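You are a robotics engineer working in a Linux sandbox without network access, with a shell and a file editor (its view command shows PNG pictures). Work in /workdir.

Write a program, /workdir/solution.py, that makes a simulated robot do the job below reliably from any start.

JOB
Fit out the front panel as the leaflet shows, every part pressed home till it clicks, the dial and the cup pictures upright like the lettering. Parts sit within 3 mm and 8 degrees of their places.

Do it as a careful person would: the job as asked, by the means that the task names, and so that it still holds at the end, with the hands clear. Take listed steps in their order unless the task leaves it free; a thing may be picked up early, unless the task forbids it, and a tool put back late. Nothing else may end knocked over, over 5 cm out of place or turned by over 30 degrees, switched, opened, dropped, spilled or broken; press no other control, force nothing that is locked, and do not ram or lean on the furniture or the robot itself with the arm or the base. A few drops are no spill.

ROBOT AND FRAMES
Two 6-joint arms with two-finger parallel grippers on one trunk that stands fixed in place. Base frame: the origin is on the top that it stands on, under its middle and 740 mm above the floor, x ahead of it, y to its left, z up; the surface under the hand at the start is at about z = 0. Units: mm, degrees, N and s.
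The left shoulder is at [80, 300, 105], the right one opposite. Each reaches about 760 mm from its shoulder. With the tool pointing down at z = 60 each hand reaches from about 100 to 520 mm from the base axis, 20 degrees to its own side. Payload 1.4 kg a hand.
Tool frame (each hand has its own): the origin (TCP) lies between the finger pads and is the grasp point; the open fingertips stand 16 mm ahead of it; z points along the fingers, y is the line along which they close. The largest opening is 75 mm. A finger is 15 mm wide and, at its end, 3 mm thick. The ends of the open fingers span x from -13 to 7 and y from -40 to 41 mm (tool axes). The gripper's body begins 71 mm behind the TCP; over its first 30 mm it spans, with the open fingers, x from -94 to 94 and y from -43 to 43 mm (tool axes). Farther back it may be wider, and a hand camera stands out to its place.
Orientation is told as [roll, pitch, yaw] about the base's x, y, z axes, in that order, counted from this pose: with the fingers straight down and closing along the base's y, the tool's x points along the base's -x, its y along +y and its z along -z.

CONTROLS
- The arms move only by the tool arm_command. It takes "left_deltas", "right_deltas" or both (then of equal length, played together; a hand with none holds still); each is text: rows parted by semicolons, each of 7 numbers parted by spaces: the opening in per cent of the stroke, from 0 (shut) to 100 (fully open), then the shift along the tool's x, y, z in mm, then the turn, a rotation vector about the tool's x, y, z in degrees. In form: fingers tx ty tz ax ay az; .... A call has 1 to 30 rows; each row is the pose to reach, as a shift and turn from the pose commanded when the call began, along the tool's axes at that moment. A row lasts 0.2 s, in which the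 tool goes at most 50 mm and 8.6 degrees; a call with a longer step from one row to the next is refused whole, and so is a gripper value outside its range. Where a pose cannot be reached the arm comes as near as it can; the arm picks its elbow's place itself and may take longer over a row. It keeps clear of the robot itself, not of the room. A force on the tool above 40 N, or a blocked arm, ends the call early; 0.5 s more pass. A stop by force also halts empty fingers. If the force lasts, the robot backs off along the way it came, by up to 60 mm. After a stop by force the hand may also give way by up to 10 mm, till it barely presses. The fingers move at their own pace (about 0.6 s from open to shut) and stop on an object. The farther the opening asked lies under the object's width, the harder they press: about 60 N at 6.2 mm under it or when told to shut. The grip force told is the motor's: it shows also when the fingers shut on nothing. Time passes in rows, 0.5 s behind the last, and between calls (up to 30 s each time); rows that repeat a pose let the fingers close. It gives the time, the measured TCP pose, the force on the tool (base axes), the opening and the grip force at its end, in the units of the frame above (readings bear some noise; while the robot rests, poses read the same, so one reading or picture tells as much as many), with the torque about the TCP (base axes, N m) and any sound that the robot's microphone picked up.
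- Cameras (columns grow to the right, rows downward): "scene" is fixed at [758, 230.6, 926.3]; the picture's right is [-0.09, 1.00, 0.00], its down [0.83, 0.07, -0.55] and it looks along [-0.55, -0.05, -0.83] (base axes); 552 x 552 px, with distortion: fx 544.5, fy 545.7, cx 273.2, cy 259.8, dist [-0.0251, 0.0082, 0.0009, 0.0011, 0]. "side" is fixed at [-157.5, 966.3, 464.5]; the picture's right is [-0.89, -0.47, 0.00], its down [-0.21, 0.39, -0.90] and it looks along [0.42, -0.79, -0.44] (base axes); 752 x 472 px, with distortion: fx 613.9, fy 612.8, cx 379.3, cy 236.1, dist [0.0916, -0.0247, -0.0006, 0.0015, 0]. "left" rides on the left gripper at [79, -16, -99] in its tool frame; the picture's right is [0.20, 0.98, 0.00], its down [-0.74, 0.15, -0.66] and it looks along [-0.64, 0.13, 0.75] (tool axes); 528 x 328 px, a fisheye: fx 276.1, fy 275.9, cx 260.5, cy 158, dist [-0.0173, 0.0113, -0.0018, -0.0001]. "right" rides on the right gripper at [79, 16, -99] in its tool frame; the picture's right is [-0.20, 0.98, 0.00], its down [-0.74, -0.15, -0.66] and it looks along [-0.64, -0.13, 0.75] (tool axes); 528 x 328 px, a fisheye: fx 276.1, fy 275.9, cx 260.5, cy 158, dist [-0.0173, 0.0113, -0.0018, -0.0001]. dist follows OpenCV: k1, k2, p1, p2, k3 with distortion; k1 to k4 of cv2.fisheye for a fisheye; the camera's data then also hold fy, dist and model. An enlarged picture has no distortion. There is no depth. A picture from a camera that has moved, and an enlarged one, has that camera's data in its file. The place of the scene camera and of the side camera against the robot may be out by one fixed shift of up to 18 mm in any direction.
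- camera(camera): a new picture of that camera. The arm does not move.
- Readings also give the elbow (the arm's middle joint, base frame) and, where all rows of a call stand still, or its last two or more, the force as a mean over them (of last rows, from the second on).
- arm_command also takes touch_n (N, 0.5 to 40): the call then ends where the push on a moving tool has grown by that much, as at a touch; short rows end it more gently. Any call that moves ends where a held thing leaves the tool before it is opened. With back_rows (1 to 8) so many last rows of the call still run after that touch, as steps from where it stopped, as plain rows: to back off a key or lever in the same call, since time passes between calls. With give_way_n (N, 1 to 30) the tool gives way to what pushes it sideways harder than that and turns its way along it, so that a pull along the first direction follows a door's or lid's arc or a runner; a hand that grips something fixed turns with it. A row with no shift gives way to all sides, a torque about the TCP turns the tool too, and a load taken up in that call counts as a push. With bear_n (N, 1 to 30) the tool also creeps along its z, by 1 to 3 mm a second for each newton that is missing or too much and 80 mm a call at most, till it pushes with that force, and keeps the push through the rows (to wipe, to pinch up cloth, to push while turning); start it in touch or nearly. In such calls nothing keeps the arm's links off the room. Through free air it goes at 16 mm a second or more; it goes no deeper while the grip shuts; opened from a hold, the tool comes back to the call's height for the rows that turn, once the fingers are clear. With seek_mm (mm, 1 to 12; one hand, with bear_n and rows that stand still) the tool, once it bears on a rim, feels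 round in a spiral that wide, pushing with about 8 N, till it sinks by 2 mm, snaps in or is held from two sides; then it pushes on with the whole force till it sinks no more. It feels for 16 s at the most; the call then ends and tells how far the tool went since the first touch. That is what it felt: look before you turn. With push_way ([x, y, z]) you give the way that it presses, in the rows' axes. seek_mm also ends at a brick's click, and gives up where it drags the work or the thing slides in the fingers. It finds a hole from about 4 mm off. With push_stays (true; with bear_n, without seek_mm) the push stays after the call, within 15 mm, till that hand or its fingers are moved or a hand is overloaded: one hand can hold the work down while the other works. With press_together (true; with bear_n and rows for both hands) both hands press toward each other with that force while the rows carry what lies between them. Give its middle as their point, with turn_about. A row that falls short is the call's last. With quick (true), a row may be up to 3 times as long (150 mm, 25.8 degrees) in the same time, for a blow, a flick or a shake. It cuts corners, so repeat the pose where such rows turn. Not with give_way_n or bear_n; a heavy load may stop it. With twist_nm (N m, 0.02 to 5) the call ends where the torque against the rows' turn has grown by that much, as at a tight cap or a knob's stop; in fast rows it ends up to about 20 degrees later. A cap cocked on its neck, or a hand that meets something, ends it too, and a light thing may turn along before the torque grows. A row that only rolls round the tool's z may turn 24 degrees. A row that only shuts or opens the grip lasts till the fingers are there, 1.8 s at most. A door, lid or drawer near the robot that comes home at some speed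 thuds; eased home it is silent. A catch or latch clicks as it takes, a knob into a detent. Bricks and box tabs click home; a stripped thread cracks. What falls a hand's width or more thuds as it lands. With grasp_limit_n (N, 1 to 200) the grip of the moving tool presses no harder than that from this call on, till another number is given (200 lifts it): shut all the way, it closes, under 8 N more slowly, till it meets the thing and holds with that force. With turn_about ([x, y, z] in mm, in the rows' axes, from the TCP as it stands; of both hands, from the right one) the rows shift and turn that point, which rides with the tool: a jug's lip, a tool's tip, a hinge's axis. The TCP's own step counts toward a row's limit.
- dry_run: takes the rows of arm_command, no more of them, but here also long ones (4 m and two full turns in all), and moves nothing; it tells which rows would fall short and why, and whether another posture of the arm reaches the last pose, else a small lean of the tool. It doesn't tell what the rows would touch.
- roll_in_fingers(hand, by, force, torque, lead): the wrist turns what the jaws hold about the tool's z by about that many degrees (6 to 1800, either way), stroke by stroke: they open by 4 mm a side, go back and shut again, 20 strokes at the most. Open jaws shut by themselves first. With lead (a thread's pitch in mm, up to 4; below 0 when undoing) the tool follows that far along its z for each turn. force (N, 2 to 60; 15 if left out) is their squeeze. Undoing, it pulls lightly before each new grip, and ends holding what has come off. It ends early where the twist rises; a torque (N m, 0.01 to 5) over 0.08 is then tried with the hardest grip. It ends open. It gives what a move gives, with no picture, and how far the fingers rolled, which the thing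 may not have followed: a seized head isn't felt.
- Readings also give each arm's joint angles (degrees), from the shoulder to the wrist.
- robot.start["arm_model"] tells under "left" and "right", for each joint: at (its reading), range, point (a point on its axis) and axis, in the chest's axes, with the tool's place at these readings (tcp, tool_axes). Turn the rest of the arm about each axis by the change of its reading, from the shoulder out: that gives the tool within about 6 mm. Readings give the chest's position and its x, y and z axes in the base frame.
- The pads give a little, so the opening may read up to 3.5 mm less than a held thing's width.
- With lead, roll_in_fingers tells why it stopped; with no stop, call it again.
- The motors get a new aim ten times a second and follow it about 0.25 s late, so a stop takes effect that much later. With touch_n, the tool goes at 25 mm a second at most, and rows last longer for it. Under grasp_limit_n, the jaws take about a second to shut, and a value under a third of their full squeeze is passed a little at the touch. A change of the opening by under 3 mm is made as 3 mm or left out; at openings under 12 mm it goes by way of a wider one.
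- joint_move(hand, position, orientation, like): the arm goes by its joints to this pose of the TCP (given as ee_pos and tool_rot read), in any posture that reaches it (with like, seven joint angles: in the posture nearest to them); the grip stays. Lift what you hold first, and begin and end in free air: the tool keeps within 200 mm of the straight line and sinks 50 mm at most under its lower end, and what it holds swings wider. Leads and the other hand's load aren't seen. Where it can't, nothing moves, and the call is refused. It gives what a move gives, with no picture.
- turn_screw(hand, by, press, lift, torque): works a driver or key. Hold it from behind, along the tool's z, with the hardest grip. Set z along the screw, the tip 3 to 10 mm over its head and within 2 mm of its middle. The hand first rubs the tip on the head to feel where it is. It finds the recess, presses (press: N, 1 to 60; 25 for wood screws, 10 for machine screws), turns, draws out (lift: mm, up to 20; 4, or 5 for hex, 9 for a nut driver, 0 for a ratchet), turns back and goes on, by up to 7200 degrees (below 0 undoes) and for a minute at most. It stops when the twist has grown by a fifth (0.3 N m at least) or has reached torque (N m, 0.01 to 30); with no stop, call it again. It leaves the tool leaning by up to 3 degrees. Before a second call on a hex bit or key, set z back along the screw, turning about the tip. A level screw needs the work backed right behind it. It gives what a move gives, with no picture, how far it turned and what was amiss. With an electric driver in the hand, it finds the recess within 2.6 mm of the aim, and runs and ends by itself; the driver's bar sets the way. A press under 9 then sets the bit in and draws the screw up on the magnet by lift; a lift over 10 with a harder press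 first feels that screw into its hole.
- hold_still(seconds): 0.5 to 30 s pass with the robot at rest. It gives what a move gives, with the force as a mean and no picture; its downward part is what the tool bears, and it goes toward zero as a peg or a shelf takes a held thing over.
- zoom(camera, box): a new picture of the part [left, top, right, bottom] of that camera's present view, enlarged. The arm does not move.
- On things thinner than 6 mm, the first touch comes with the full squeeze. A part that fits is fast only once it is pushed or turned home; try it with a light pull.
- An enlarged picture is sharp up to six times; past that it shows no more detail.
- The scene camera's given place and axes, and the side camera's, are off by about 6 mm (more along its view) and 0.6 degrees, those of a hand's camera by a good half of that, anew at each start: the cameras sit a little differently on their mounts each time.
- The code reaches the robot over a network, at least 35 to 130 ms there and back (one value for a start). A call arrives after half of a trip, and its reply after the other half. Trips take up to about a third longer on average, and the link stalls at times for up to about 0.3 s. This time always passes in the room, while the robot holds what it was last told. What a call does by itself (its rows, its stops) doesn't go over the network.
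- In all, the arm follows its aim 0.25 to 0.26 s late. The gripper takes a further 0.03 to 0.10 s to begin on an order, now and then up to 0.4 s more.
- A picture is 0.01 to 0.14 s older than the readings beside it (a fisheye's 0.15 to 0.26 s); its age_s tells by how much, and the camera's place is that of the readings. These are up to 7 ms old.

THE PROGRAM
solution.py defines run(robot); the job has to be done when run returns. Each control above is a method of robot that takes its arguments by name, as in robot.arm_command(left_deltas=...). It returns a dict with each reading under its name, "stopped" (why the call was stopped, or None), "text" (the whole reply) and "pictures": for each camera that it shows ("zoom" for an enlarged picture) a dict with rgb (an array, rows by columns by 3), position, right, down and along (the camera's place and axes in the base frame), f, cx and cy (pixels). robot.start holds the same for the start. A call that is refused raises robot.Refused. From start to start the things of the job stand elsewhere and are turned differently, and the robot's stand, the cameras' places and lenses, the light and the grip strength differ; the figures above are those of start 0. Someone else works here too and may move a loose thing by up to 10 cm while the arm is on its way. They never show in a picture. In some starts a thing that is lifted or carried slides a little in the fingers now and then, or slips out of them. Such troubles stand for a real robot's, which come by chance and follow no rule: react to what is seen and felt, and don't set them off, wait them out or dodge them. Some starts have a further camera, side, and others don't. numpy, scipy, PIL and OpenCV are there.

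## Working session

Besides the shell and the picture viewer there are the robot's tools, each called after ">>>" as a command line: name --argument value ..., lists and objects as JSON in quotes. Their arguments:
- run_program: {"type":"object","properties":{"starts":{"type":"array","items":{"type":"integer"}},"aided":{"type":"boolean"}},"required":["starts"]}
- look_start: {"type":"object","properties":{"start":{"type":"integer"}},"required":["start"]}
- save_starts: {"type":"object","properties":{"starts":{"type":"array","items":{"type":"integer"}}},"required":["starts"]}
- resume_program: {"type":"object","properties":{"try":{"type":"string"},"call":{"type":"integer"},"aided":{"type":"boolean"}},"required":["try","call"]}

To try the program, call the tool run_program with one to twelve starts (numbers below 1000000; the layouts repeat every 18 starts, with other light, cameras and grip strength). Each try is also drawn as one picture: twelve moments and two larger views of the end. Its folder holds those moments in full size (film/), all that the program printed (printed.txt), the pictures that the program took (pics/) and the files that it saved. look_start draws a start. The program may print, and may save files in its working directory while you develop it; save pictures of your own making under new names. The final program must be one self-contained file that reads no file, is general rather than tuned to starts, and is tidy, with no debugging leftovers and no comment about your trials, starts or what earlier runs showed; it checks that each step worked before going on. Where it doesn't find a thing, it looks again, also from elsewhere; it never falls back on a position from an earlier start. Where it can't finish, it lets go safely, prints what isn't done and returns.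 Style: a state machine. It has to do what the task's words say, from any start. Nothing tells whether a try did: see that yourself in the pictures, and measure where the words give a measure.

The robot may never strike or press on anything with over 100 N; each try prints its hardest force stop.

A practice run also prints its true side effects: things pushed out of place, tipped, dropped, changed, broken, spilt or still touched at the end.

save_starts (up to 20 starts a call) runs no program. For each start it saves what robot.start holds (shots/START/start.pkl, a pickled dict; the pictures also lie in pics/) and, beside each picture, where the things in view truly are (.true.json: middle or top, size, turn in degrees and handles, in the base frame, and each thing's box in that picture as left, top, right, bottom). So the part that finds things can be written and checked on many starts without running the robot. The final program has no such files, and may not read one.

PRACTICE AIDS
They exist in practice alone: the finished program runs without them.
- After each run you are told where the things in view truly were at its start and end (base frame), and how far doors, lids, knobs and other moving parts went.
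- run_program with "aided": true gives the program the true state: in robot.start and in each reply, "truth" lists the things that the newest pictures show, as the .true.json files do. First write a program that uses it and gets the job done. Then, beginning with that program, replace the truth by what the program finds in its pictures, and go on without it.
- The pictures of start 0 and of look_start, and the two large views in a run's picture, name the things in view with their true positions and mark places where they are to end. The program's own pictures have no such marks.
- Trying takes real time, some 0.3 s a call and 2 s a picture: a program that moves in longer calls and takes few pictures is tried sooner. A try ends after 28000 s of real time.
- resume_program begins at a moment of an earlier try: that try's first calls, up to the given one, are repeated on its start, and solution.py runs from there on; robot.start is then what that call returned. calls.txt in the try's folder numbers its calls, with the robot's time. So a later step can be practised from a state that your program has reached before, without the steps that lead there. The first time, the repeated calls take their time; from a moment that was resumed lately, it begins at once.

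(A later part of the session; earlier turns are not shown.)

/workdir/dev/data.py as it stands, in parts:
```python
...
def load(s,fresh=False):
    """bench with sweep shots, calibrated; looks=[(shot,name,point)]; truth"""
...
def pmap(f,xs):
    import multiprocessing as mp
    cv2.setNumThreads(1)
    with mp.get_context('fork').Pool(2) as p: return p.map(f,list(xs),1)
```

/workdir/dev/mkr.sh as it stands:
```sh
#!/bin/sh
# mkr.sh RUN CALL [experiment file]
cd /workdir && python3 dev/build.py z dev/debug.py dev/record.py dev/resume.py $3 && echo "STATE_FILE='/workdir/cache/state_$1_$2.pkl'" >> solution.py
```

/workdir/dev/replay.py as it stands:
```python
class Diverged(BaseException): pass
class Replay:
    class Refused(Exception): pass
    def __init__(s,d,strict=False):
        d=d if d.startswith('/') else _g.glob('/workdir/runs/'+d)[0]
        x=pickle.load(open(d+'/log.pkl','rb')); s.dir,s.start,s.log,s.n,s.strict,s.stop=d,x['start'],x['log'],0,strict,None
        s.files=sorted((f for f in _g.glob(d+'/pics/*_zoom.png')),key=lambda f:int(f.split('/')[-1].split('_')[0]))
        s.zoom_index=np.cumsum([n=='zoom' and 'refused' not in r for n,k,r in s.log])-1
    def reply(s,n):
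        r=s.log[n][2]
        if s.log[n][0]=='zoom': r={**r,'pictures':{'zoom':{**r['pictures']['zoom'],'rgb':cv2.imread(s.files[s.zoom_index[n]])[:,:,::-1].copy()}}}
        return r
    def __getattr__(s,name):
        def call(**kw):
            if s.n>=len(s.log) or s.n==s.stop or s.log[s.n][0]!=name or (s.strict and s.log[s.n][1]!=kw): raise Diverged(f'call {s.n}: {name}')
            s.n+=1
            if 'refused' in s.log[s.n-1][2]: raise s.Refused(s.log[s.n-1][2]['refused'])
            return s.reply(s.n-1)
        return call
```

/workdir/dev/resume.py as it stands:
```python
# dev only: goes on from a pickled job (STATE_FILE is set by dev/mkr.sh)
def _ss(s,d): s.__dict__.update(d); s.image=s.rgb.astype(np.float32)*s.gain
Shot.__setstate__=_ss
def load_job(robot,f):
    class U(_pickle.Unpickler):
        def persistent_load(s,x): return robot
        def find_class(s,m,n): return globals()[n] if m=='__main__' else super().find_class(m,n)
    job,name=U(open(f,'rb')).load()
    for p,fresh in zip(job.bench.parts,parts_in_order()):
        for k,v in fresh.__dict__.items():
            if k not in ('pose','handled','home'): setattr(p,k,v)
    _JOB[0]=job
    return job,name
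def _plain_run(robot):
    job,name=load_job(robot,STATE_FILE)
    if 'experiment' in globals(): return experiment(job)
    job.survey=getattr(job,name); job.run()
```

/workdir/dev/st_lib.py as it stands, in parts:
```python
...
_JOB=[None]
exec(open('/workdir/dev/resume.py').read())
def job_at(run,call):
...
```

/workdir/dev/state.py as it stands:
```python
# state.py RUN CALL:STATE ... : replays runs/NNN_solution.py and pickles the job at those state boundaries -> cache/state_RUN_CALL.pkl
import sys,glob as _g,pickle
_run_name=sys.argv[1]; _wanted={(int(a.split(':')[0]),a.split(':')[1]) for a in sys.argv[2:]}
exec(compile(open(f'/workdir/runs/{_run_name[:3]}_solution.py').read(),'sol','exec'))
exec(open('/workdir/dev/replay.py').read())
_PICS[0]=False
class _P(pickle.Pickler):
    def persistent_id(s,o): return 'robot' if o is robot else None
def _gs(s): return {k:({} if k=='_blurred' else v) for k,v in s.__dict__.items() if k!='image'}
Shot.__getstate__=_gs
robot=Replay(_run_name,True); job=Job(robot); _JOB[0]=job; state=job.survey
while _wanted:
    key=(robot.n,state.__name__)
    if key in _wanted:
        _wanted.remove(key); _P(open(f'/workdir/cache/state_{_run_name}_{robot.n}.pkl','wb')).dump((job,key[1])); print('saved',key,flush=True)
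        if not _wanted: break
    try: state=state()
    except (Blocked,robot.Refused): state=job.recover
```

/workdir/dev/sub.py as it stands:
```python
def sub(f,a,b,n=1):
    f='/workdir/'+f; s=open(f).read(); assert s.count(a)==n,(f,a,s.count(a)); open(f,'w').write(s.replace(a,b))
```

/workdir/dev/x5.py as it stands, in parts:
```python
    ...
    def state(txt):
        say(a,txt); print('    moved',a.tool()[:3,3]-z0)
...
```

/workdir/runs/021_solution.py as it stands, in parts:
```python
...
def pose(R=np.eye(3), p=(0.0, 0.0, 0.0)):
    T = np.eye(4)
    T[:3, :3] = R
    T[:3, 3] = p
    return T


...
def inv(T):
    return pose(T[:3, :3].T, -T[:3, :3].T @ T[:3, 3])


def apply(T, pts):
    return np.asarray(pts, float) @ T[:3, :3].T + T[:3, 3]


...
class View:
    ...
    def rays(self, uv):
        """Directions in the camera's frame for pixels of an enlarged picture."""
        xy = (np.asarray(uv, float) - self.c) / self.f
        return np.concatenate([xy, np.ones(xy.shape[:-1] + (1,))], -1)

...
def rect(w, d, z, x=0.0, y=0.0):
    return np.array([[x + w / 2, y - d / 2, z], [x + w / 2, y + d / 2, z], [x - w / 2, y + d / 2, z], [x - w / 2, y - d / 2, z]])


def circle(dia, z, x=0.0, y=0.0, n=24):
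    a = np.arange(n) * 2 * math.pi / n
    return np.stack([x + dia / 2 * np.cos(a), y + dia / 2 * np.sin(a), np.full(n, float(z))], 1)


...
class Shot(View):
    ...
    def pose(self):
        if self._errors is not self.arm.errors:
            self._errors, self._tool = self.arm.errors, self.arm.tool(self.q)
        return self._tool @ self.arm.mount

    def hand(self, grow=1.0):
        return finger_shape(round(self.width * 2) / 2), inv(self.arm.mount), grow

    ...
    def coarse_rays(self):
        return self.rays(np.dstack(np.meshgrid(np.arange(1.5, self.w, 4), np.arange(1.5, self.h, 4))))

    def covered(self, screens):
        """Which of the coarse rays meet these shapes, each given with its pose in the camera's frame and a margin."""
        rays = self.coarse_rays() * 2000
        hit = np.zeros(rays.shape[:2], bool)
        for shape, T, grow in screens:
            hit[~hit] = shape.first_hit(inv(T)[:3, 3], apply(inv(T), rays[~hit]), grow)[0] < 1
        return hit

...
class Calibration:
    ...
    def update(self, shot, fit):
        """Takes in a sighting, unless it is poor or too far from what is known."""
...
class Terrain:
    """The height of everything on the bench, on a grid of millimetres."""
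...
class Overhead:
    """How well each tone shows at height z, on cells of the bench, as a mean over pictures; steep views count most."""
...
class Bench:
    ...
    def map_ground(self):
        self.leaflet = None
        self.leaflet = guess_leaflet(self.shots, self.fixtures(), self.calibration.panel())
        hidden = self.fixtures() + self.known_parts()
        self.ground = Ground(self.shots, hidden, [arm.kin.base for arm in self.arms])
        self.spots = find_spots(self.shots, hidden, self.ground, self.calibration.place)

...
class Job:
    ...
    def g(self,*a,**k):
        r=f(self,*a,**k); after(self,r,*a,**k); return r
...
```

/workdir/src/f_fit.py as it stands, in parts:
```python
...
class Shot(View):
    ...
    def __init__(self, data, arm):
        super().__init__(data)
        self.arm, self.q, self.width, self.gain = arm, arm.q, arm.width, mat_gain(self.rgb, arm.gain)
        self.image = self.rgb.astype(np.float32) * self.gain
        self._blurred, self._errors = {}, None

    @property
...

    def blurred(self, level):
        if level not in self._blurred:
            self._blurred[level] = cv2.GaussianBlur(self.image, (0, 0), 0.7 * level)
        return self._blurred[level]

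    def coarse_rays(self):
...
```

```bash
cd /workdir; cat src/k_survey.py; sed -n 1,75p src/d_shape.py
```

```text
# --------------------------------------------------------------------------- the bench from above
class Overhead:
    """How well each tone shows at height z, on cells of the bench, as a mean over pictures; steep views count most."""
    CELL = 2
    SIZE = (Terrain.SIZE[0] // CELL, Terrain.SIZE[1] // CELL)

    def __init__(self, shots, z, tones, hidden=()):
        self.weight, self.maps = np.zeros(self.SIZE, np.float32), {t: np.zeros(self.SIZE, np.float32) for t in tones}
        cells = np.array([[0, self.CELL, Terrain.CORNER[0]], [self.CELL, 0, Terrain.CORNER[1]], [0, 0, z], [0, 0, 1.0]])
        for shot in shots:
            back = inv(shot.pose)
            rays = shot.coarse_rays()
            steep = np.maximum(0, -(rays @ back[:3, 2]) / np.linalg.norm(rays, axis=2))
            clear = ~shot.covered([shot.hand(2)] + [(shape, back @ T, 3) for shape, T in hidden]) & (steep > 0.3)
            weight = cv2.resize((clear * steep ** 5 * (250 / shot.pose[2, 3]) ** 2).astype(np.float32), (shot.w, shot.h), interpolation=cv2.INTER_NEAREST)
            weight = cv2.erode(weight, np.ones((3, 3)), borderValue=0)
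            H = np.array([[shot.f[0], 0, shot.c[0]], [0, shot.f[1], shot.c[1]], [0, 0, 1]]) @ back[:3] @ cells
            weight, rgb = (cv2.warpPerspective(x, H, self.SIZE[::-1], flags=cv2.INTER_LINEAR | cv2.WARP_INVERSE_MAP) for x in (weight, shot.blurred(1)))
            weight *= H[2, 0] * np.arange(self.SIZE[1]) + (H[2, 1] * np.arange(self.SIZE[0]) + H[2, 2])[:, None] > 0
            seen = weight > 0
            features = colour_features(rgb[seen])
            self.weight += weight
            for tone in tones:
                self.maps[tone][seen] += weight[seen] * likeness(features, tone)
        self.seen = self.weight > 0
        for tone in tones:
            self.maps[tone] /= np.maximum(self.weight, 1e-9)

    def __getitem__(self, tone):
        return self.maps[tone]

    @classmethod
    def place(cls, i, j):
        return Terrain.CORNER + np.array([i, j], float) * cls.CELL

    @classmethod
    def distance(cls, point):
        i, j = np.indices(cls.SIZE) * cls.CELL
        return np.hypot(i + Terrain.CORNER[0] - point[0], j + Terrain.CORNER[1] - point[1])

    def signed(self, tone):
        """Up to 1 where the tone shows, down to -1 where something else does, 0 where nothing is seen."""
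        return np.clip(self.maps[tone] * 3 - 1, -1, 1) * self.seen

    def best_places(self, patches, yaws):
        """For each yaw the best score, x and y of a pattern. Each patch is a map, the weight of its mean, and a rectangle."""
        span = np.arange(-70, 71) * 2.0 * self.CELL
        maps = {id(m): cv2.resize(m.astype(np.float32), None, fx=0.5, fy=0.5, interpolation=cv2.INTER_AREA) for m, *_ in patches}
        found = []
        for yaw in yaws:
            c, s = math.cos(math.radians(yaw)), math.sin(math.radians(yaw))
            x, y = span[:, None] * c + span * s, span * c - span[:, None] * s
            kernels = dict.fromkeys(maps, 0.0)
            for m, weight, (x0, x1, y0, y1) in patches:
                inside = np.clip(np.minimum(np.minimum(x - x0, x1 - x), np.minimum(y - y0, y1 - y)) / (2 * self.CELL) + 0.5, 0, 1)
                kernels[id(m)] += weight * inside / inside.sum()
            score = sum(cv2.filter2D(maps[k], -1, kernels[k].astype(np.float32), borderType=cv2.BORDER_CONSTANT) for k in maps)
            i, j = np.unravel_index(score.argmax(), score.shape)
            found.append((float(score[i, j]), *self.place(2 * i + 0.5, 2 * j + 0.5), yaw))
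        return sorted(found, reverse=True)


def guess_panel(shots, hidden):
    """Score, x, y and yaw of the likeliest place of the panel: a steel plate with a black bezel and a round hole."""
    top = Overhead(shots, PANEL_TOP + 3, ["mat", "black", "steel"], hidden)
    mat, black, steel = top.signed("mat"), top["black"], top.signed("steel")
    return top.best_places([(black, 2.0, (-87, 77, -18, 18)), (black, -1.0, (-87, 77, 26, 50)), (black, -1.0, (-87, 77, -50, -26)),
                            (steel, 0.4, (-215, 215, 28, 52)), (steel, 0.4, (-215, 215, -52, -28)),
                            (steel, -0.3, (-143, -107, -18, 18)), (steel, 0.2, (107, 128, -12, 12)), (steel, 0.1, (-172, -153, -18, 18)),
                            (mat, 0.15, (-220, 220, 60, 80)), (mat, 0.15, (-220, 220, -80, -60)),
                            (mat, 0.1, (226, 246, -55, 55)), (mat, 0.1, (-246, -226, -55, 55))], range(0, 360, 4))[0]


def guess_leaflet(shots, hidden, panel):
    """The pose of the leaflet, whose foot runs about along the panel; None where it isn't in sight."""
    ground = Overhead(shots, 0, ["mat", "white"], hidden)
    mat, paper = ground.signed("mat"), ground.signed("white")
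    back = panel[:2, 1] * np.sign(panel[:2, 1] @ panel[:2, 3])
    score, x, y, yaw = ground.best_places(
        [(paper, 1.0, (-205, 205, 4, 40)), (paper, 1.0, (-205, 205, 40, 160)), (np.maximum(mat, 0), -8.0, (-205, 205, 4, 160)),
         (mat, 0.7, (-210, 210, -10, 0)), (mat, 0.15, (214, 238, -8, 12)), (mat, 0.15, (-238, -214, -8, 12))],
        math.degrees(math.atan2(-back[0], back[1])) + np.arange(-39, 40, 1.5))[0]
    return pose(rot((0, 0, yaw)), (x, y, 0)) if score > 1.2 else None


def opened(mask, mm):
    """What remains of a mask of cells when all that is narrower than mm is taken off."""
    core = cv2.distanceTransform(mask.astype(np.uint8), cv2.DIST_L2, 5) * Overhead.CELL > mm / 2
    return mask & (cv2.distanceTransform((~core).astype(np.uint8), cv2.DIST_L2, 5) * Overhead.CELL <= mm / 2 + 4)


def smooth(cells, mm):
    return cv2.GaussianBlur(cells.astype(np.float32), (0, 0), mm / Overhead.CELL)


class Ground:
    """The bench without the known things: bare mat, flat white boards, and clutter.

    Clutter may be the taller the wider it is, except near the arms' bases, where the hands have passed over it.
    """

    def __init__(self, shots, hidden, bases):
        low, high = Overhead(shots, 0, ["mat", "white"], hidden), Overhead(shots, BOARD_TOP, ["white"], hidden)
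        near = tuple(ndimage.distance_transform_edt(~low.seen, return_distances=False, return_indices=True))
        self.mat = low["mat"][near] > 0.35
        white = (np.minimum(low["white"], np.where(high.seen, high["white"], 1))[near] > 0.4) & ~self.mat
        self.board = white & ~opened(white, 150)
        self.clutter = opened(low.seen & ~self.mat & ~self.board, 56)
        depth = cv2.distanceTransform((self.clutter | ~low.seen & self.clutter[near]).astype(np.uint8), cv2.DIST_L2, 5) * Overhead.CELL
        tallest = np.clip(2 * (np.min([Overhead.distance(base) for base in bases], 0) - 360), 62, 400)
        heights = np.where(depth > 0, np.clip(2 * depth, 62, tallest), BOARD_TOP * opened(self.board, 14)).astype(np.float32)
        self.heights = cv2.resize(heights, Terrain.SIZE[::-1], interpolation=cv2.INTER_NEAREST)
        self.mat &= low.seen


class Spot:
    """A patch of colour that may be a part."""

    def __init__(self, cue, point, strength):
        self.cue, self.point, self.strength = cue, point, strength


def find_spots(shots, hidden, ground, centre):
    """Small patches of the parts' colours, of white on the mat, and of dark on the boards.

    Those count for less that lie far from the centre or have anything but mat and board around them.
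    """
    colours = ["yellow", "green", "blue", "red", "orange", "brown", "black"]
    low, high = Overhead(shots, 14, colours + ["white", "mat"], hidden), Overhead(shots, 26, ["white", "dark"], hidden)
    wide_white = cv2.dilate(opened(smooth(low["white"], 4) > 0.5, 64).astype(np.uint8), np.ones((7, 7)))
    cues = {tone: (low[tone] * (0.4 if tone == "black" else 1.0), 14) for tone in colours}
    cues["white"] = (low["white"] * (1 - wide_white), 14)
    cues["dark"] = (high["dark"] * np.clip(smooth(high["white"], 9) * 4 - 1.2, 0, 1) * 2, 26)
    odd = smooth(low.seen & ~ground.mat & ~ground.board, 30)
    fitting = np.clip((680 - Overhead.distance(centre)) / 250, 0, 1) * np.clip(1.6 - 3 * odd, 0, 1) * ~ground.clutter
    spots = []
    for cue, (cells, z) in cues.items():
        strength = (smooth(cells, 5) - 2.0 * smooth(cells, 35)) * fitting
        for i, j in zip(*np.nonzero((strength > 0.06) & (strength == cv2.dilate(strength, np.ones((15, 15)))))):
            spots.append(Spot(cue, np.append(Overhead.place(i, j), z), float(strength[i, j])))
    return sorted(spots, key=lambda s: -s.strength)
# --------------------------------------------------------------------------- colours
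# Each tone is a stretch in the plane of log(red/green) and log(blue/green), from shade to full light,
# with its tolerance and its range of log brightness, once the bench's mat is balanced to MAT.
MAT = np.array([102.0, 150.0, 132.0])
TONES = {
    "mat": ((-0.28, -0.12), (-0.45, -0.14), 0.13, 4.1, 6.0),
    "white": ((-0.10, -0.08), (0.03, -0.04), 0.12, 4.5, 6.0),
    "steel": ((-0.05, -0.06), (0.05, -0.04), 0.12, 4.1, 6.0),
    "black": ((-0.10, -0.05), (0.03, -0.02), 0.25, 0.0, 4.2),
    "dark": ((-0.10, -0.05), (0.10, -0.10), 0.22, 0.0, 4.8),
    "ink": ((0.00, 0.00), (0.12, -0.50), 0.30, 0.0, 4.7),
    "chrome": ((0.00, 0.00), (0.01, 0.00), 99.0, 0.0, 9.0),
    "yellow": ((0.05, -0.80), (0.20, -1.40), 0.20, 3.6, 6.0),
    "gold": ((0.10, -0.45), (0.30, -0.80), 0.22, 4.0, 6.0),
    "green": ((-0.65, -0.36), (-1.10, -0.62), 0.19, 3.3, 6.0),
    "lime": ((-0.62, -0.46), (-1.10, -0.75), 0.19, 3.3, 6.0),
    "blue": ((-0.45, 0.33), (-0.65, 0.70), 0.25, 3.5, 6.0),
    "red": ((0.65, -0.10), (1.50, -0.12), 0.20, 3.6, 6.0),
    "orange": ((0.45, -0.60), (0.75, -1.05), 0.21, 3.6, 6.0),
    "brown": ((0.05, -0.20), (0.68, -0.36), 0.15, 3.5, 5.05),
}
TONE_NAMES = list(TONES)
TONE_TABLE = np.array([[*a, *b, tol, lo, hi] for a, b, tol, lo, hi in TONES.values()], np.float32)


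def colour_features(rgb):
    logs = np.log(rgb + np.float32(12))
    return logs[..., 0] - logs[..., 1], logs[..., 2] - logs[..., 1], np.maximum(np.maximum(logs[..., 0], logs[..., 1]), logs[..., 2])


def likeness(features, tone):
    """From 0 to 1, how well colours match a tone (a name, or indices that broadcast against them)."""
    u, v, light = features
    u0, v0, u1, v1, tol, lo, hi = np.moveaxis(TONE_TABLE[TONE_NAMES.index(tone) if isinstance(tone, str) else tone], -1, 0)
    du, dv = u1 - u0, v1 - v0
    s = np.clip(((u - u0) * du + (v - v0) * dv) / (du * du + dv * dv), 0, 1)
    d2 = ((u - u0 - s * du) ** 2 + (v - v0 - s * dv) ** 2) / (tol * tol)
    return np.clip(np.minimum(light - lo, hi - light) * 2.5 + 0.5, 0, 1) / (1 + d2 * d2)


def mat_gain(rgb, previous=None):
    """Gains that bring the mat in this picture to MAT; the previous ones where little of it shows."""
    x = rgb[::3, ::3].reshape(-1, 3).astype(np.float32) + 1
    mat = (x[:, 1] > 1.15 * x[:, 0]) & (x[:, 1] < 2 * x[:, 0]) & (x[:, 1] > 0.97 * x[:, 2]) & (x[:, 2] > 0.7 * x[:, 1]) & (x[:, 1] > 60)
    if mat.mean() < (0.01 if previous is None else 0.15):
        return np.ones(3, np.float32) if previous is None else previous
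    return (MAT / np.median(x[mat], 0)).astype(np.float32)


# --------------------------------------------------------------------------- shapes
def rect(w, d, z, x=0.0, y=0.0):
    return np.array([[x + w / 2, y - d / 2, z], [x + w / 2, y + d / 2, z], [x - w / 2, y + d / 2, z], [x - w / 2, y - d / 2, z]])


def circle(dia, z, x=0.0, y=0.0, n=24):
    a = np.arange(n) * 2 * math.pi / n
    return np.stack([x + dia / 2 * np.cos(a), y + dia / 2 * np.sin(a), np.full(n, float(z))], 1)


def lathe(profile, n=24):
    return [circle(dia, z, n=n) for dia, z in profile]


def flat(points, z):
    return np.array([[x, y, z] for x, y in points], float)


def bevelled(w, d, z, c):
    return np.array([[sx * (w / 2 - a * c), sy * (d / 2 - (1 - a) * c), z]
                     for sx, sy, order in ((1, -1, (1, 0)), (1, 1, (0, 1)), (-1, 1, (1, 0)), (-1, -1, (0, 1))) for a in order])


class Solid:
    """A convex body lofted through rings of points, which run anticlockwise and rise."""
```

```bash
cd /workdir; cat > dev/states.sh <<'E'
#!/bin/sh
# states.sh STATE RUN... : pickles the first time that state begins
st=$1; shift
for r in "$@"; do n=$(grep -m1 "== $st " /workdir/runs/$r/debug.txt | cut -d' ' -f1); echo "$r $n:$st"; done | xargs -P 2 -L 1 python3 /workdir/dev/state.py
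E
chmod +x dev/states.sh; time dev/states.sh take_stock 021_start25 021_start22 021_start20 021_start29 021_start31 021_start33 020_start0 020_start1 020_start3 020_start7 020_start9 020_start14; cat dev/truth.py; cat dev/record.py
```

```text
saved (74, 'take_stock')
saved (74, 'take_stock')
saved (74, 'take_stock')
saved (73, 'take_stock')
saved (74, 'take_stock')
saved (74, 'take_stock')
saved (73, 'take_stock')
saved (73, 'take_stock')
saved (73, 'take_stock')
saved (74, 'take_stock')
saved (73, 'take_stock')
saved (74, 'take_stock')
import glob
def truth_of(s):
    out={}
    for f in sorted(glob.glob(f'/workdir/shots/{s}/pics/*.true.json')):
        for t in json.load(open(f))['things']:
            out[(t['name'],tuple(t['centre']))]=t
    return list(out.values())
import pickle as _pickle, time as _time, traceback as _tb
class Recorder:
    def __init__(s,robot):
        s.robot,s.start,s.Refused,s.log=robot,robot.start,robot.Refused,[]
    def __getattr__(s,name):
        def call(**kw):
            try: r=getattr(s.robot,name)(**kw)
            except s.Refused as e:
                s.log.append((name,kw,{'refused':str(e)})); raise
            s.log.append((name,kw,{**r,'pictures':{k:{**p,'rgb':None} for k,p in r.get('pictures',{}).items()}})); return r
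        return call
_plain_run=run
def run(robot):
    r=Recorder(robot); t0=_time.time(); c0=_time.process_time()
    try: _plain_run(r)
    except Exception: print(_tb.format_exc()[-900:])
    finally:
        _pickle.dump(dict(start=robot.start,log=r.log),open('log.pkl','wb'))
        print(f'calls {len(r.log)} real {_time.time()-t0:.0f} cpu {_time.process_time()-c0:.0f} began {_time.strftime("%M:%S",_time.gmtime(t0))}')
real	2m22.134s
user	4m30.545s
sys	0m5.170s
```

```bash
cd /workdir; grep -n "\.image\|_blurred" src/*.py dev/*.py | cut -c1-140; python3 - <<'E'
exec(open('/workdir/dev/sub.py').read())
f='src/f_fit.py'
sub(f,'''        self.image = self.rgb.astype(np.float32) * self.gain
        self._blurred, self._errors = {}, None
''','''        self._errors = None
''')
sub(f,'''    def blurred(self, level):
        if level not in self._blurred:
            self._blurred[level] = cv2.GaussianBlur(self.image, (0, 0), 0.7 * level)
        return self._blurred[level]
''','''    @functools.lru_cache(8)
    def blurred(self, level):
        return cv2.GaussianBlur(self.rgb * self.gain.astype(np.float32), (0, 0), 0.7 * level)
''')
sub('dev/resume.py',"def _ss(s,d): s.__dict__.update(d); s.image=s.rgb.astype(np.float32)*s.gain\nShot.__setstate__=_ss\n","")
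sub('dev/record.py',"began {","mem {__import__(\"resource\").getrusage(0).ru_maxrss>>10} began {")
E
cat > dev/ev_stock.py <<'E'
# rank of the true spots of white cap and gauge, over all data
exec(open('/workdir/dev/data.py').read())
import pickle as _pickle
_JOB=[None]; exec(open('/workdir/dev/resume.py').read())
POSES=pickle.load(open('/workdir/cache/poses.pkl','rb'))
def bench_of(key):
    if isinstance(key,int): return load(key)[0],key
    r=Replay(key); f=sorted(_g.glob(f'/workdir/cache/state_{key}_7?.pkl'))[0]; return load_job(r,f)[0].bench,int(key.split('start')[1])%18
KEYS=list(range(18))+sorted({os.path.basename(f)[6:].rsplit('_',1)[0] for f in _g.glob('/workdir/cache/state_02*_7?.pkl')})
def f(key):
    b,s=bench_of(key); b.map_ground(); out=[]
    for k in (0,5):
        part=b.parts[k]; P=POSES[s][k][:3,3] if k in POSES[s] else None
        tried=[T[:3,3] for n,T in POSES[s].items() if n>k]; n=0; r='--'
        for sp in b.spots:
            if sp.cue not in part.cues or any(math.hypot(*(sp.point-p)[:2])<27 for p in tried): continue
            tried.append(sp.point); n+=1
            if P is not None and math.hypot(*(sp.point-P)[:2])<20+part.shape.radius: r=f'{n}{sp.cue[0]}{sp.strength:.2f}'; break
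        out.append(r)
    return f'{key}: '+' '.join(out)
if __name__=='__main__': print(' | '.join(pmap(f,KEYS)))
E
time python3 dev/ev_stock.py
```

```text
src/f_fit.py:8:        self.image = self.rgb.astype(np.float32) * self.gain
src/f_fit.py:9:        self._blurred, self._errors = {}, None
src/f_fit.py:21:        if level not in self._blurred:
src/f_fit.py:22:            self._blurred[level] = cv2.GaussianBlur(self.image, (0, 0), 0.7 * level)
src/f_fit.py:23:        return self._blurred[level]
dev/cal_fing.py:22:    print(obs[0]['shot'].image[330,100],obs[0]['shot'].image[300,150])
dev/resume.py:2:def _ss(s,d): s.__dict__.update(d); s.image=s.rgb.astype(np.float32)*s.gain
dev/state.py:9:def _gs(s): return {k:({} if k=='_blurred' else v) for k,v in s.__dict__.items() if k!='image'}
0: 4w0.58 1d0.89 | 1: 3w0.62 7w0.43 | 2: 3w0.57 5w0.40 | 3: 3d0.44 4w0.43 | 4: 9d0.34 4w0.41 | 5: 3w0.56 6w0.48 | 6: 8d0.27 3w0.50 | 7: 7w0.45 4w0.57 | 8: 4w0.60 11w0.39 | 9: 3w0.47 6w0.41 | 10: 6d0.48 3d0.63 | 11: 3w0.60 6d0.55 | 12: 4w0.53 9w0.42 | 13: 4w0.64 1d0.96 | 14: 7w0.58 1d0.93 | 15: 6w0.58 1d0.97 | 16: 6w0.46 10w0.42 | 17: 6w0.59 9d0.43 | 020_start0: 4w0.57 1d0.86 | 020_start1: 3w0.62 6w0.43 | 020_start14: 7w0.56 1d0.92 | 020_start3: 3d0.45 4w0.41 | 020_start7: 7w0.45 5w0.56 | 020_start9: 3w0.47 6w0.40 | 021_start20: 3w0.56 6w0.41 | 021_start22: 10d0.36 6w0.42 | 021_start25: -- 4w0.58 | 021_start29: 3w0.60 7d0.54 | 021_start31: 4w0.62 1d0.98 | 021_start33: 5w0.57 1d1.02
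real	1m30.284s
user	2m53.870s
sys	0m1.473s
```

```bash
cd /workdir; cat > /tmp/a.py <<'E'
__name__='x'; exec(open('/workdir/dev/ev_stock.py').read())
def mosaic(b,z=14):
    acc=np.zeros(Overhead.SIZE+(3,),np.float32); W=np.zeros(Overhead.SIZE,np.float32)
    cells=np.array([[0,2,Terrain.CORNER[0]],[2,0,Terrain.CORNER[1]],[0,0,z],[0,0,1.]])
    for shot in b.shots:
        back=inv(shot.pose); rays=shot.coarse_rays(); steep=np.maximum(0,-(rays@back[:3,2])/np.linalg.norm(rays,axis=2))
        clear=~shot.covered([shot.hand(2)])&(steep>.3); w=cv2.resize((clear*steep**5*(250/shot.pose[2,3])**2).astype(np.float32),(shot.w,shot.h),interpolation=0)
        H=np.array([[shot.f[0],0,shot.c[0]],[0,shot.f[1],shot.c[1]],[0,0,1]])@back[:3]@cells
        w,rgb=(cv2.warpPerspective(x,H,Overhead.SIZE[::-1],flags=cv2.INTER_LINEAR|cv2.WARP_INVERSE_MAP) for x in (w,shot.blurred(1)))
        w*=H[2,0]*np.arange(Overhead.SIZE[1])+(H[2,1]*np.arange(Overhead.SIZE[0])+H[2,2])[:,None]>0
        acc+=rgb*w[...,None]; W+=w
    return np.clip(acc/np.maximum(W,1e-9)[...,None],0,255).astype(np.uint8)[...,::-1].copy()
ims=[]
for key in ('021_start25','020_start7'):
    b,s=bench_of(key); b.map_ground(); im=mosaic(b)
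    if key[2]=='1': im[b.ground.clutter]//=2
    for sp in b.spots:
        if sp.cue in ('white','dark'): cv2.circle(im,(int((sp.point[1]+800)/2),int((sp.point[0]+300)/2)),int(4+14*sp.strength),(0,0,255) if sp.cue=='white' else (255,0,255),1)
    if b.leaflet is not None: cv2.polylines(im,[((apply(b.leaflet,rect(420,193,0,0,96))[:,1::-1]+(800,300))/2).astype(np.int32)],True,(255,255,0),1)
    ims.append(im[80:]); print(key,None if b.leaflet is None else b.leaflet[:3,3])
cv2.imwrite('pics/g.png',np.hstack(ims))
E
python3 /tmp/a.py
```

```text
021_start25 [513. -15.   0.]
020_start7 [521. -11.   0.]
```

View /workdir/pics/g.png

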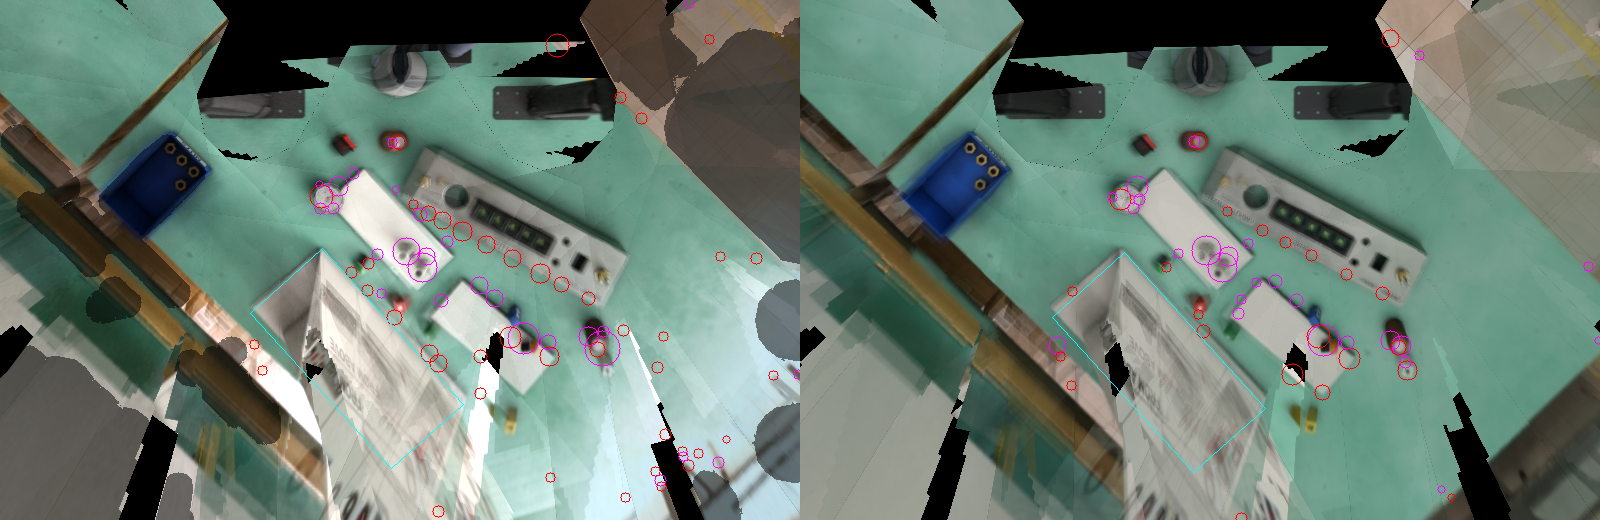

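```bash
cd /workdir; dev/st 021_start33 >/dev/null; W=150 dev/lg 021_start33 "pick|plan|hold|seated|lower|== (mist|seek|press)" 342 880 | cut -c1-130 | awk '{ if ($2=="lower") {printf "%s ",$3} else print }' | head -60; W=190 dev/lg 021_start33 "measure|height" 342 420 | cut -c1-150
```

```text
342 seated s0.88 a0.96 q0.77 sh1.0 [0.2 -0.6 1.1 0.1] [-0.1 0.1 -0.6] clicks 1 v71
342 pick right tilt 36.89 y -0.00 [322.8 -321.3 28. ] open 31.50
344 pick right tilt 36.52 y 0.00 [319.5 -323.1 26.6] open 31.50
351 hold False None w 16.20 off [0. 0. 0. 0. 0. 0.] at [-4.3 0. 18.2] v73
351 plan seat tilt 44.21 [199.4 -339.8 47.1] rel 6.28
3.00 -1.01 1.26 -0.08 -0.03 1.82 0.38 -0.12 441 == mistrust orange lens right t 1074.20
443 hold True s0.67 a0.90 q0.32 sh0.9 w 16.20 off [-0.1 0. 0. 0.1 -0. 0.1] at [-7.3 -0.4 22.7] v101
443 plan stop tilt 31.83 [235.4 -564.3 23.6] rel 0.00
445 hold True s0.76 a0.91 q0.37 sh0.9 w 16.20 off [-0. 0. -0. 0. 0. 0.] at [-7.2 -0.5 22.7] v102
453 == seek orange lens right t 1099.30
455 pick right tilt 45.00 y -0.05 [235.2 -563.5 19.5] open 31.50
457 pick right tilt 45.24 y -0.05 [236.3 -562.6 21.1] open 31.50
464 hold True s0.72 a0.90 q0.34 sh0.9 w 16.20 off [0.9 0. 0.2 0. -0.1 0. ] at [-3.1 0. 19.1] v105
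464 plan seat tilt 36.21 [201.9 -338.5 48.2] rel 3.98
-0.62 -0.18 0.49 -0.97 1.55 0.22 3.00 3.00 586 == mistrust orange lens right t 1399.70
588 hold True s0.60 a0.86 q0.36 sh0.9 w 16.20 off [0.3 -0. -0.1 -0. -0.8 -0.1] at [-8.1 -0.4 20. ] v138
588 plan stop tilt 0.87 [230.4 -573.4 28.5] rel 0.00
590 hold True s0.69 a0.92 q0.44 sh0.9 w 16.20 off [0.3 -0. -0.1 -0. -0.3 -0.1] at [-8.1 -0.4 20. ] v139
597 == seek orange lens right t 1422.50
599 pick right tilt 45.15 y -0.00 [235.5 -567.7 19.6] open 31.50
601 pick right tilt 45.42 y 0.00 [237. -566.1 21. ] open 31.50
608 hold True s0.69 a0.87 q0.32 sh0.9 w 15.80 off [0.6 0.1 0.2 0.1 -0.1 0.1] at [-3.2 0.1 18.5] v142
608 plan seat tilt 36.56 [200.9 -320.9 47.7] rel 4.58
3.00 0.80 633 plan stop tilt 7.45 [111.2 -102.9 26.3] rel 0.00
635 hold True s0.79 a0.91 q0.48 sh0.9 w 16.20 off [-0.1 -0. -0.1 -0. -0.5 -0.1] at [-7.7 -0.2 19. ] v150
643 == seek orange lens right t 1534.70
645 pick right tilt 45.32 y -0.05 [106.1 -102.4 19.6] open 31.50
647 pick right tilt 49.26 y -0.05 [105.8 -101.2 22.4] open 31.50
653 hold True s0.71 a0.83 q0.31 sh0.9 w 16.20 off [0.8 -0. -2. -0.4 -3.9 -0.2] at [-2.9 -0. 17.5] v153
653 plan seat tilt 36.29 [206.3 -336.3 46.8] rel 5.21
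2.02 1.00 0.49 0.15 -1.69 -2.27 783 seated s0.00 a0.01 q0.00 sh1.0 [0. -0. 0. 0.] [0. 0. -0.] clicks 0 v189
785 seated s0.00 a0.01 q0.00 sh0.9 [0. -0. 0. 0.] [0. 0. -0.] clicks 0 v191
787 seated s0.03 a0.19 q0.00 sh1.0 [0.1 18. 0.7 0. ] [-0. 0.1 18. ] clicks 0 v193
787 == seek orange lens right t 1865.70
792 pick right tilt 16.19 y 0.21 [281.1 -492.6 20.4] open 31.50
794 pick right tilt 16.28 y 0.21 [279.2 -491.5 20.4] open 31.50
800 hold True s0.89 a0.90 q0.57 sh0.9 w 16.50 off [0.2 -0. -0.1 -0. -0.9 0. ] at [-7.3 -0. 11.3] v198
800 plan stop tilt 11.89 [341.9 -572.4 21. ] rel 0.00
802 hold True s0.93 a0.89 q0.59 sh0.9 w 16.50 off [0.2 -0.1 -0.1 0. -0.8 0.1] at [-7.3 -0.1 11.4] v199
809 == seek orange lens right t 1909.60
811 pick right tilt 44.83 y -0.00 [333.4 -579.2 19.4] open 31.50
813 pick right tilt 44.76 y 0.00 [331.9 -580.1 18.8] open 31.50
819 hold True s0.65 a0.83 q0.28 sh0.9 w 15.70 off [0.5 0.1 0.6 0. -0. 0. ] at [-3.1 0.1 20.1] v202
819 plan seat tilt 36.33 [199.7 -335. 49.1] rel 1.71
3.00 1.32 867 seated s0.80 a0.91 q0.45 sh1.0 [0.3 5.7 1.4 0. ] [0.1 0.3 5.7] clicks 0 v215
867 == press orange lens right t 2042.50
876 seated s0.82 a0.91 q0.52 sh0.9 [0.4 1.5 1.6 0. ] [-0.4 0. 1.5] clicks 1 v218
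876 pick right tilt 1.05 y 0.00 [267.9 -514.3 20.6] open 31.50
878 pick right tilt 5.93 y 0.10 [236.6 -532. 21.1] open 31.50
880 pick right tilt 5.98 y 0.10 [236.5 -532.7 20.9] open 31.50
342 measure p0.96/196 cal [-2.3 0.6 1.1] v70
353 measure p0.97/202 s0.75 a0.90 q0.37 sh0.9 foot [-0.2 -1. 43.5] rot [0.1 1. -0. ] at [-4.9 0.1 18.2] cal [-0.4 -0.4 -0. ] v74
357 measure p0.98/205 s0.74 a0.90 q0.36 sh0.9 foot [4.8 2.2 26.5] rot [2.3 -2.6 -0. ] at [-4.9 0. 18.2] cal [-0.6 0.3 -0.4] v75
357 height 26.46
358 height 24.21
359 height 23.92
361 measure p0.99/208 s0.78 a0.91 q0.38 sh0.9 foot [0. -0.6 24.9] rot [-3.7 4.3 -0. ] at [-4.9 0. 18.2] cal [-0.2 -0.2 0.1] v76
361 height 24.81
363 measure p0.97/203 s0.75 a0.93 q0.38 sh0.9 foot [6.1 3.1 26.4] rot [3.8 -4.2 0. ] at [-6.5 -0.3 20.7] cal [-0.4 -0.2 -0. ] v77
366 measure p0.98/203 s0.78 a0.92 q0.39 sh0.9 foot [4.7 2.2 24.4] rot [3. -3.1 0. ] at [-6.5 -0.3 20.7] cal [-0.5 0.1 0. ] v78
366 height 24.34
367 height 18.16
368 height 17.72
370 measure p0.99/200 s0.74 a0.93 q0.37 sh0.9 foot [-0.9 -1.2 18.6] rot [-2.6 2.8 -0. ] at [-6.5 -0.3 20.6] cal [-0.4 -0.7 0.1] v79
370 height 18.56
372 measure p0.98/201 s0.76 a0.91 q0.38 sh0.9 foot [7. 4.8 29. ] rot [4.2 -4.5 0. ] at [-5.9 -0.2 19.8] cal [-0.3 -0.3 0.2] v80
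375 measure p0.98/200 s0.77 a0.92 q0.39 sh0.9 foot [6.8 1. 24.3] rot [2.7 -2.8 0. ] at [-5.9 -0.2 19.8] cal [-0.1 -0.3 0.3] v81
375 height 24.29
376 height 20.93
377 height 20.51
379 measure p0.99/204 s0.70 a0.93 q0.36 sh0.9 foot [-0.4 -1.9 21.9] rot [-2.7 3.9 -0. ] at [-5.9 -0.2 19.8] cal [0.1 -0.4 0. ] v82
379 height 21.79
381 measure p0.96/202 s0.73 a0.89 q0.34 sh0.9 foot [9.1 3. 27. ] rot [4.4 -4.4 0. ] at [-6.4 -0.4 20.8] cal [-0.3 -0.2 -0. ] v83
386 measure p0.98/200 s0.75 a0.93 q0.37 sh0.9 foot [1.8 2.8 24.5] rot [2.4 -2.7 0. ] at [-6.5 -0.3 20.8] cal [-0.6 -0.7 0.2] v84
386 height 24.46
387 height 19.26
388 height 18.73
390 measure p0.99/205 s0.68 a0.93 q0.34 sh0.9 foot [-3.3 -0.2 19.9] rot [-3.2 3.4 -0. ] at [-6.2 -0.3 20.9] cal [-0.1 -0.5 0. ] v85
390 height 19.89
392 measure p0.97/200 s0.70 a0.91 q0.34 sh0.9 foot [4.9 4.2 28.1] rot [3.5 -4.1 0. ] at [-6.2 -0.3 20.8] cal [-0.2 -0.2 0.3] v86
394 measure p0.97/204 s0.71 a0.92 q0.35 sh0.9 foot [4.5 4. 25.7] rot [2.8 -3.4 0. ] at [-6.2 -0.3 20.9] cal [-0.2 -0.5 0.4] v87
394 height 25.70
395 height 19.38
396 height 18.87
398 measure p0.99/206 s0.69 a0.93 q0.34 sh0.9 foot [-2.2 -0.5 20. ] rot [-3.6 3.2 -0. ] at [-6.1 -0.3 20.9] cal [-0. -0.9 0.2] v88
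398 height 19.95
400 measure p0.99/196 s0.70 a0.92 q0.35 sh0.9 foot [6.8 5.8 28.3] rot [3.9 -4.6 0. ] at [-6.1 -0.3 20.8] cal [-0.2 -0.2 0.5] v89
406 measure p0.98/205 s0.71 a0.91 q0.35 sh0.9 foot [3.3 0.4 25.1] rot [2.9 -2.3 0. ] at [-6.1 -0.3 20.8] cal [-0.3 -1. 0.1] v90
408 measure p0.98/204 s0.71 a0.92 q0.35 sh0.9 foot [4.2 0.1 25.1] rot [3.3 -2.4 0. ] at [-6.1 -0.3 20.8] cal [-0.5 -0.6 0.1] v91
408 height 25.10
409 height 22.14
410 height 21.72
412 measure p1.00/212 s0.69 a0.91 q0.34 sh0.9 foot [-2.5 -1.2 22.7] rot [-2. 5.1 0. ] at [-6.1 -0.3 20.8] cal [-0.3 -0.8 -0. ] v92
412 height 22.60
414 measure p0.97/204 s0.71 a0.93 q0.35 sh0.9 foot [6.7 1.3 26.9] rot [4.6 -3.8 0. ] at [-7.1 -0.5 22.3] cal [-0.3 -0.2 0.2] v93
419 measure p0.97/203 s0.72 a0.93 q0.35 sh0.9 foot [8.3 0.7 25.4] rot [4. -3.2 0. ] at [-7. -0.5 22.4] cal [-0.2 -1.1 0.3] v94
```

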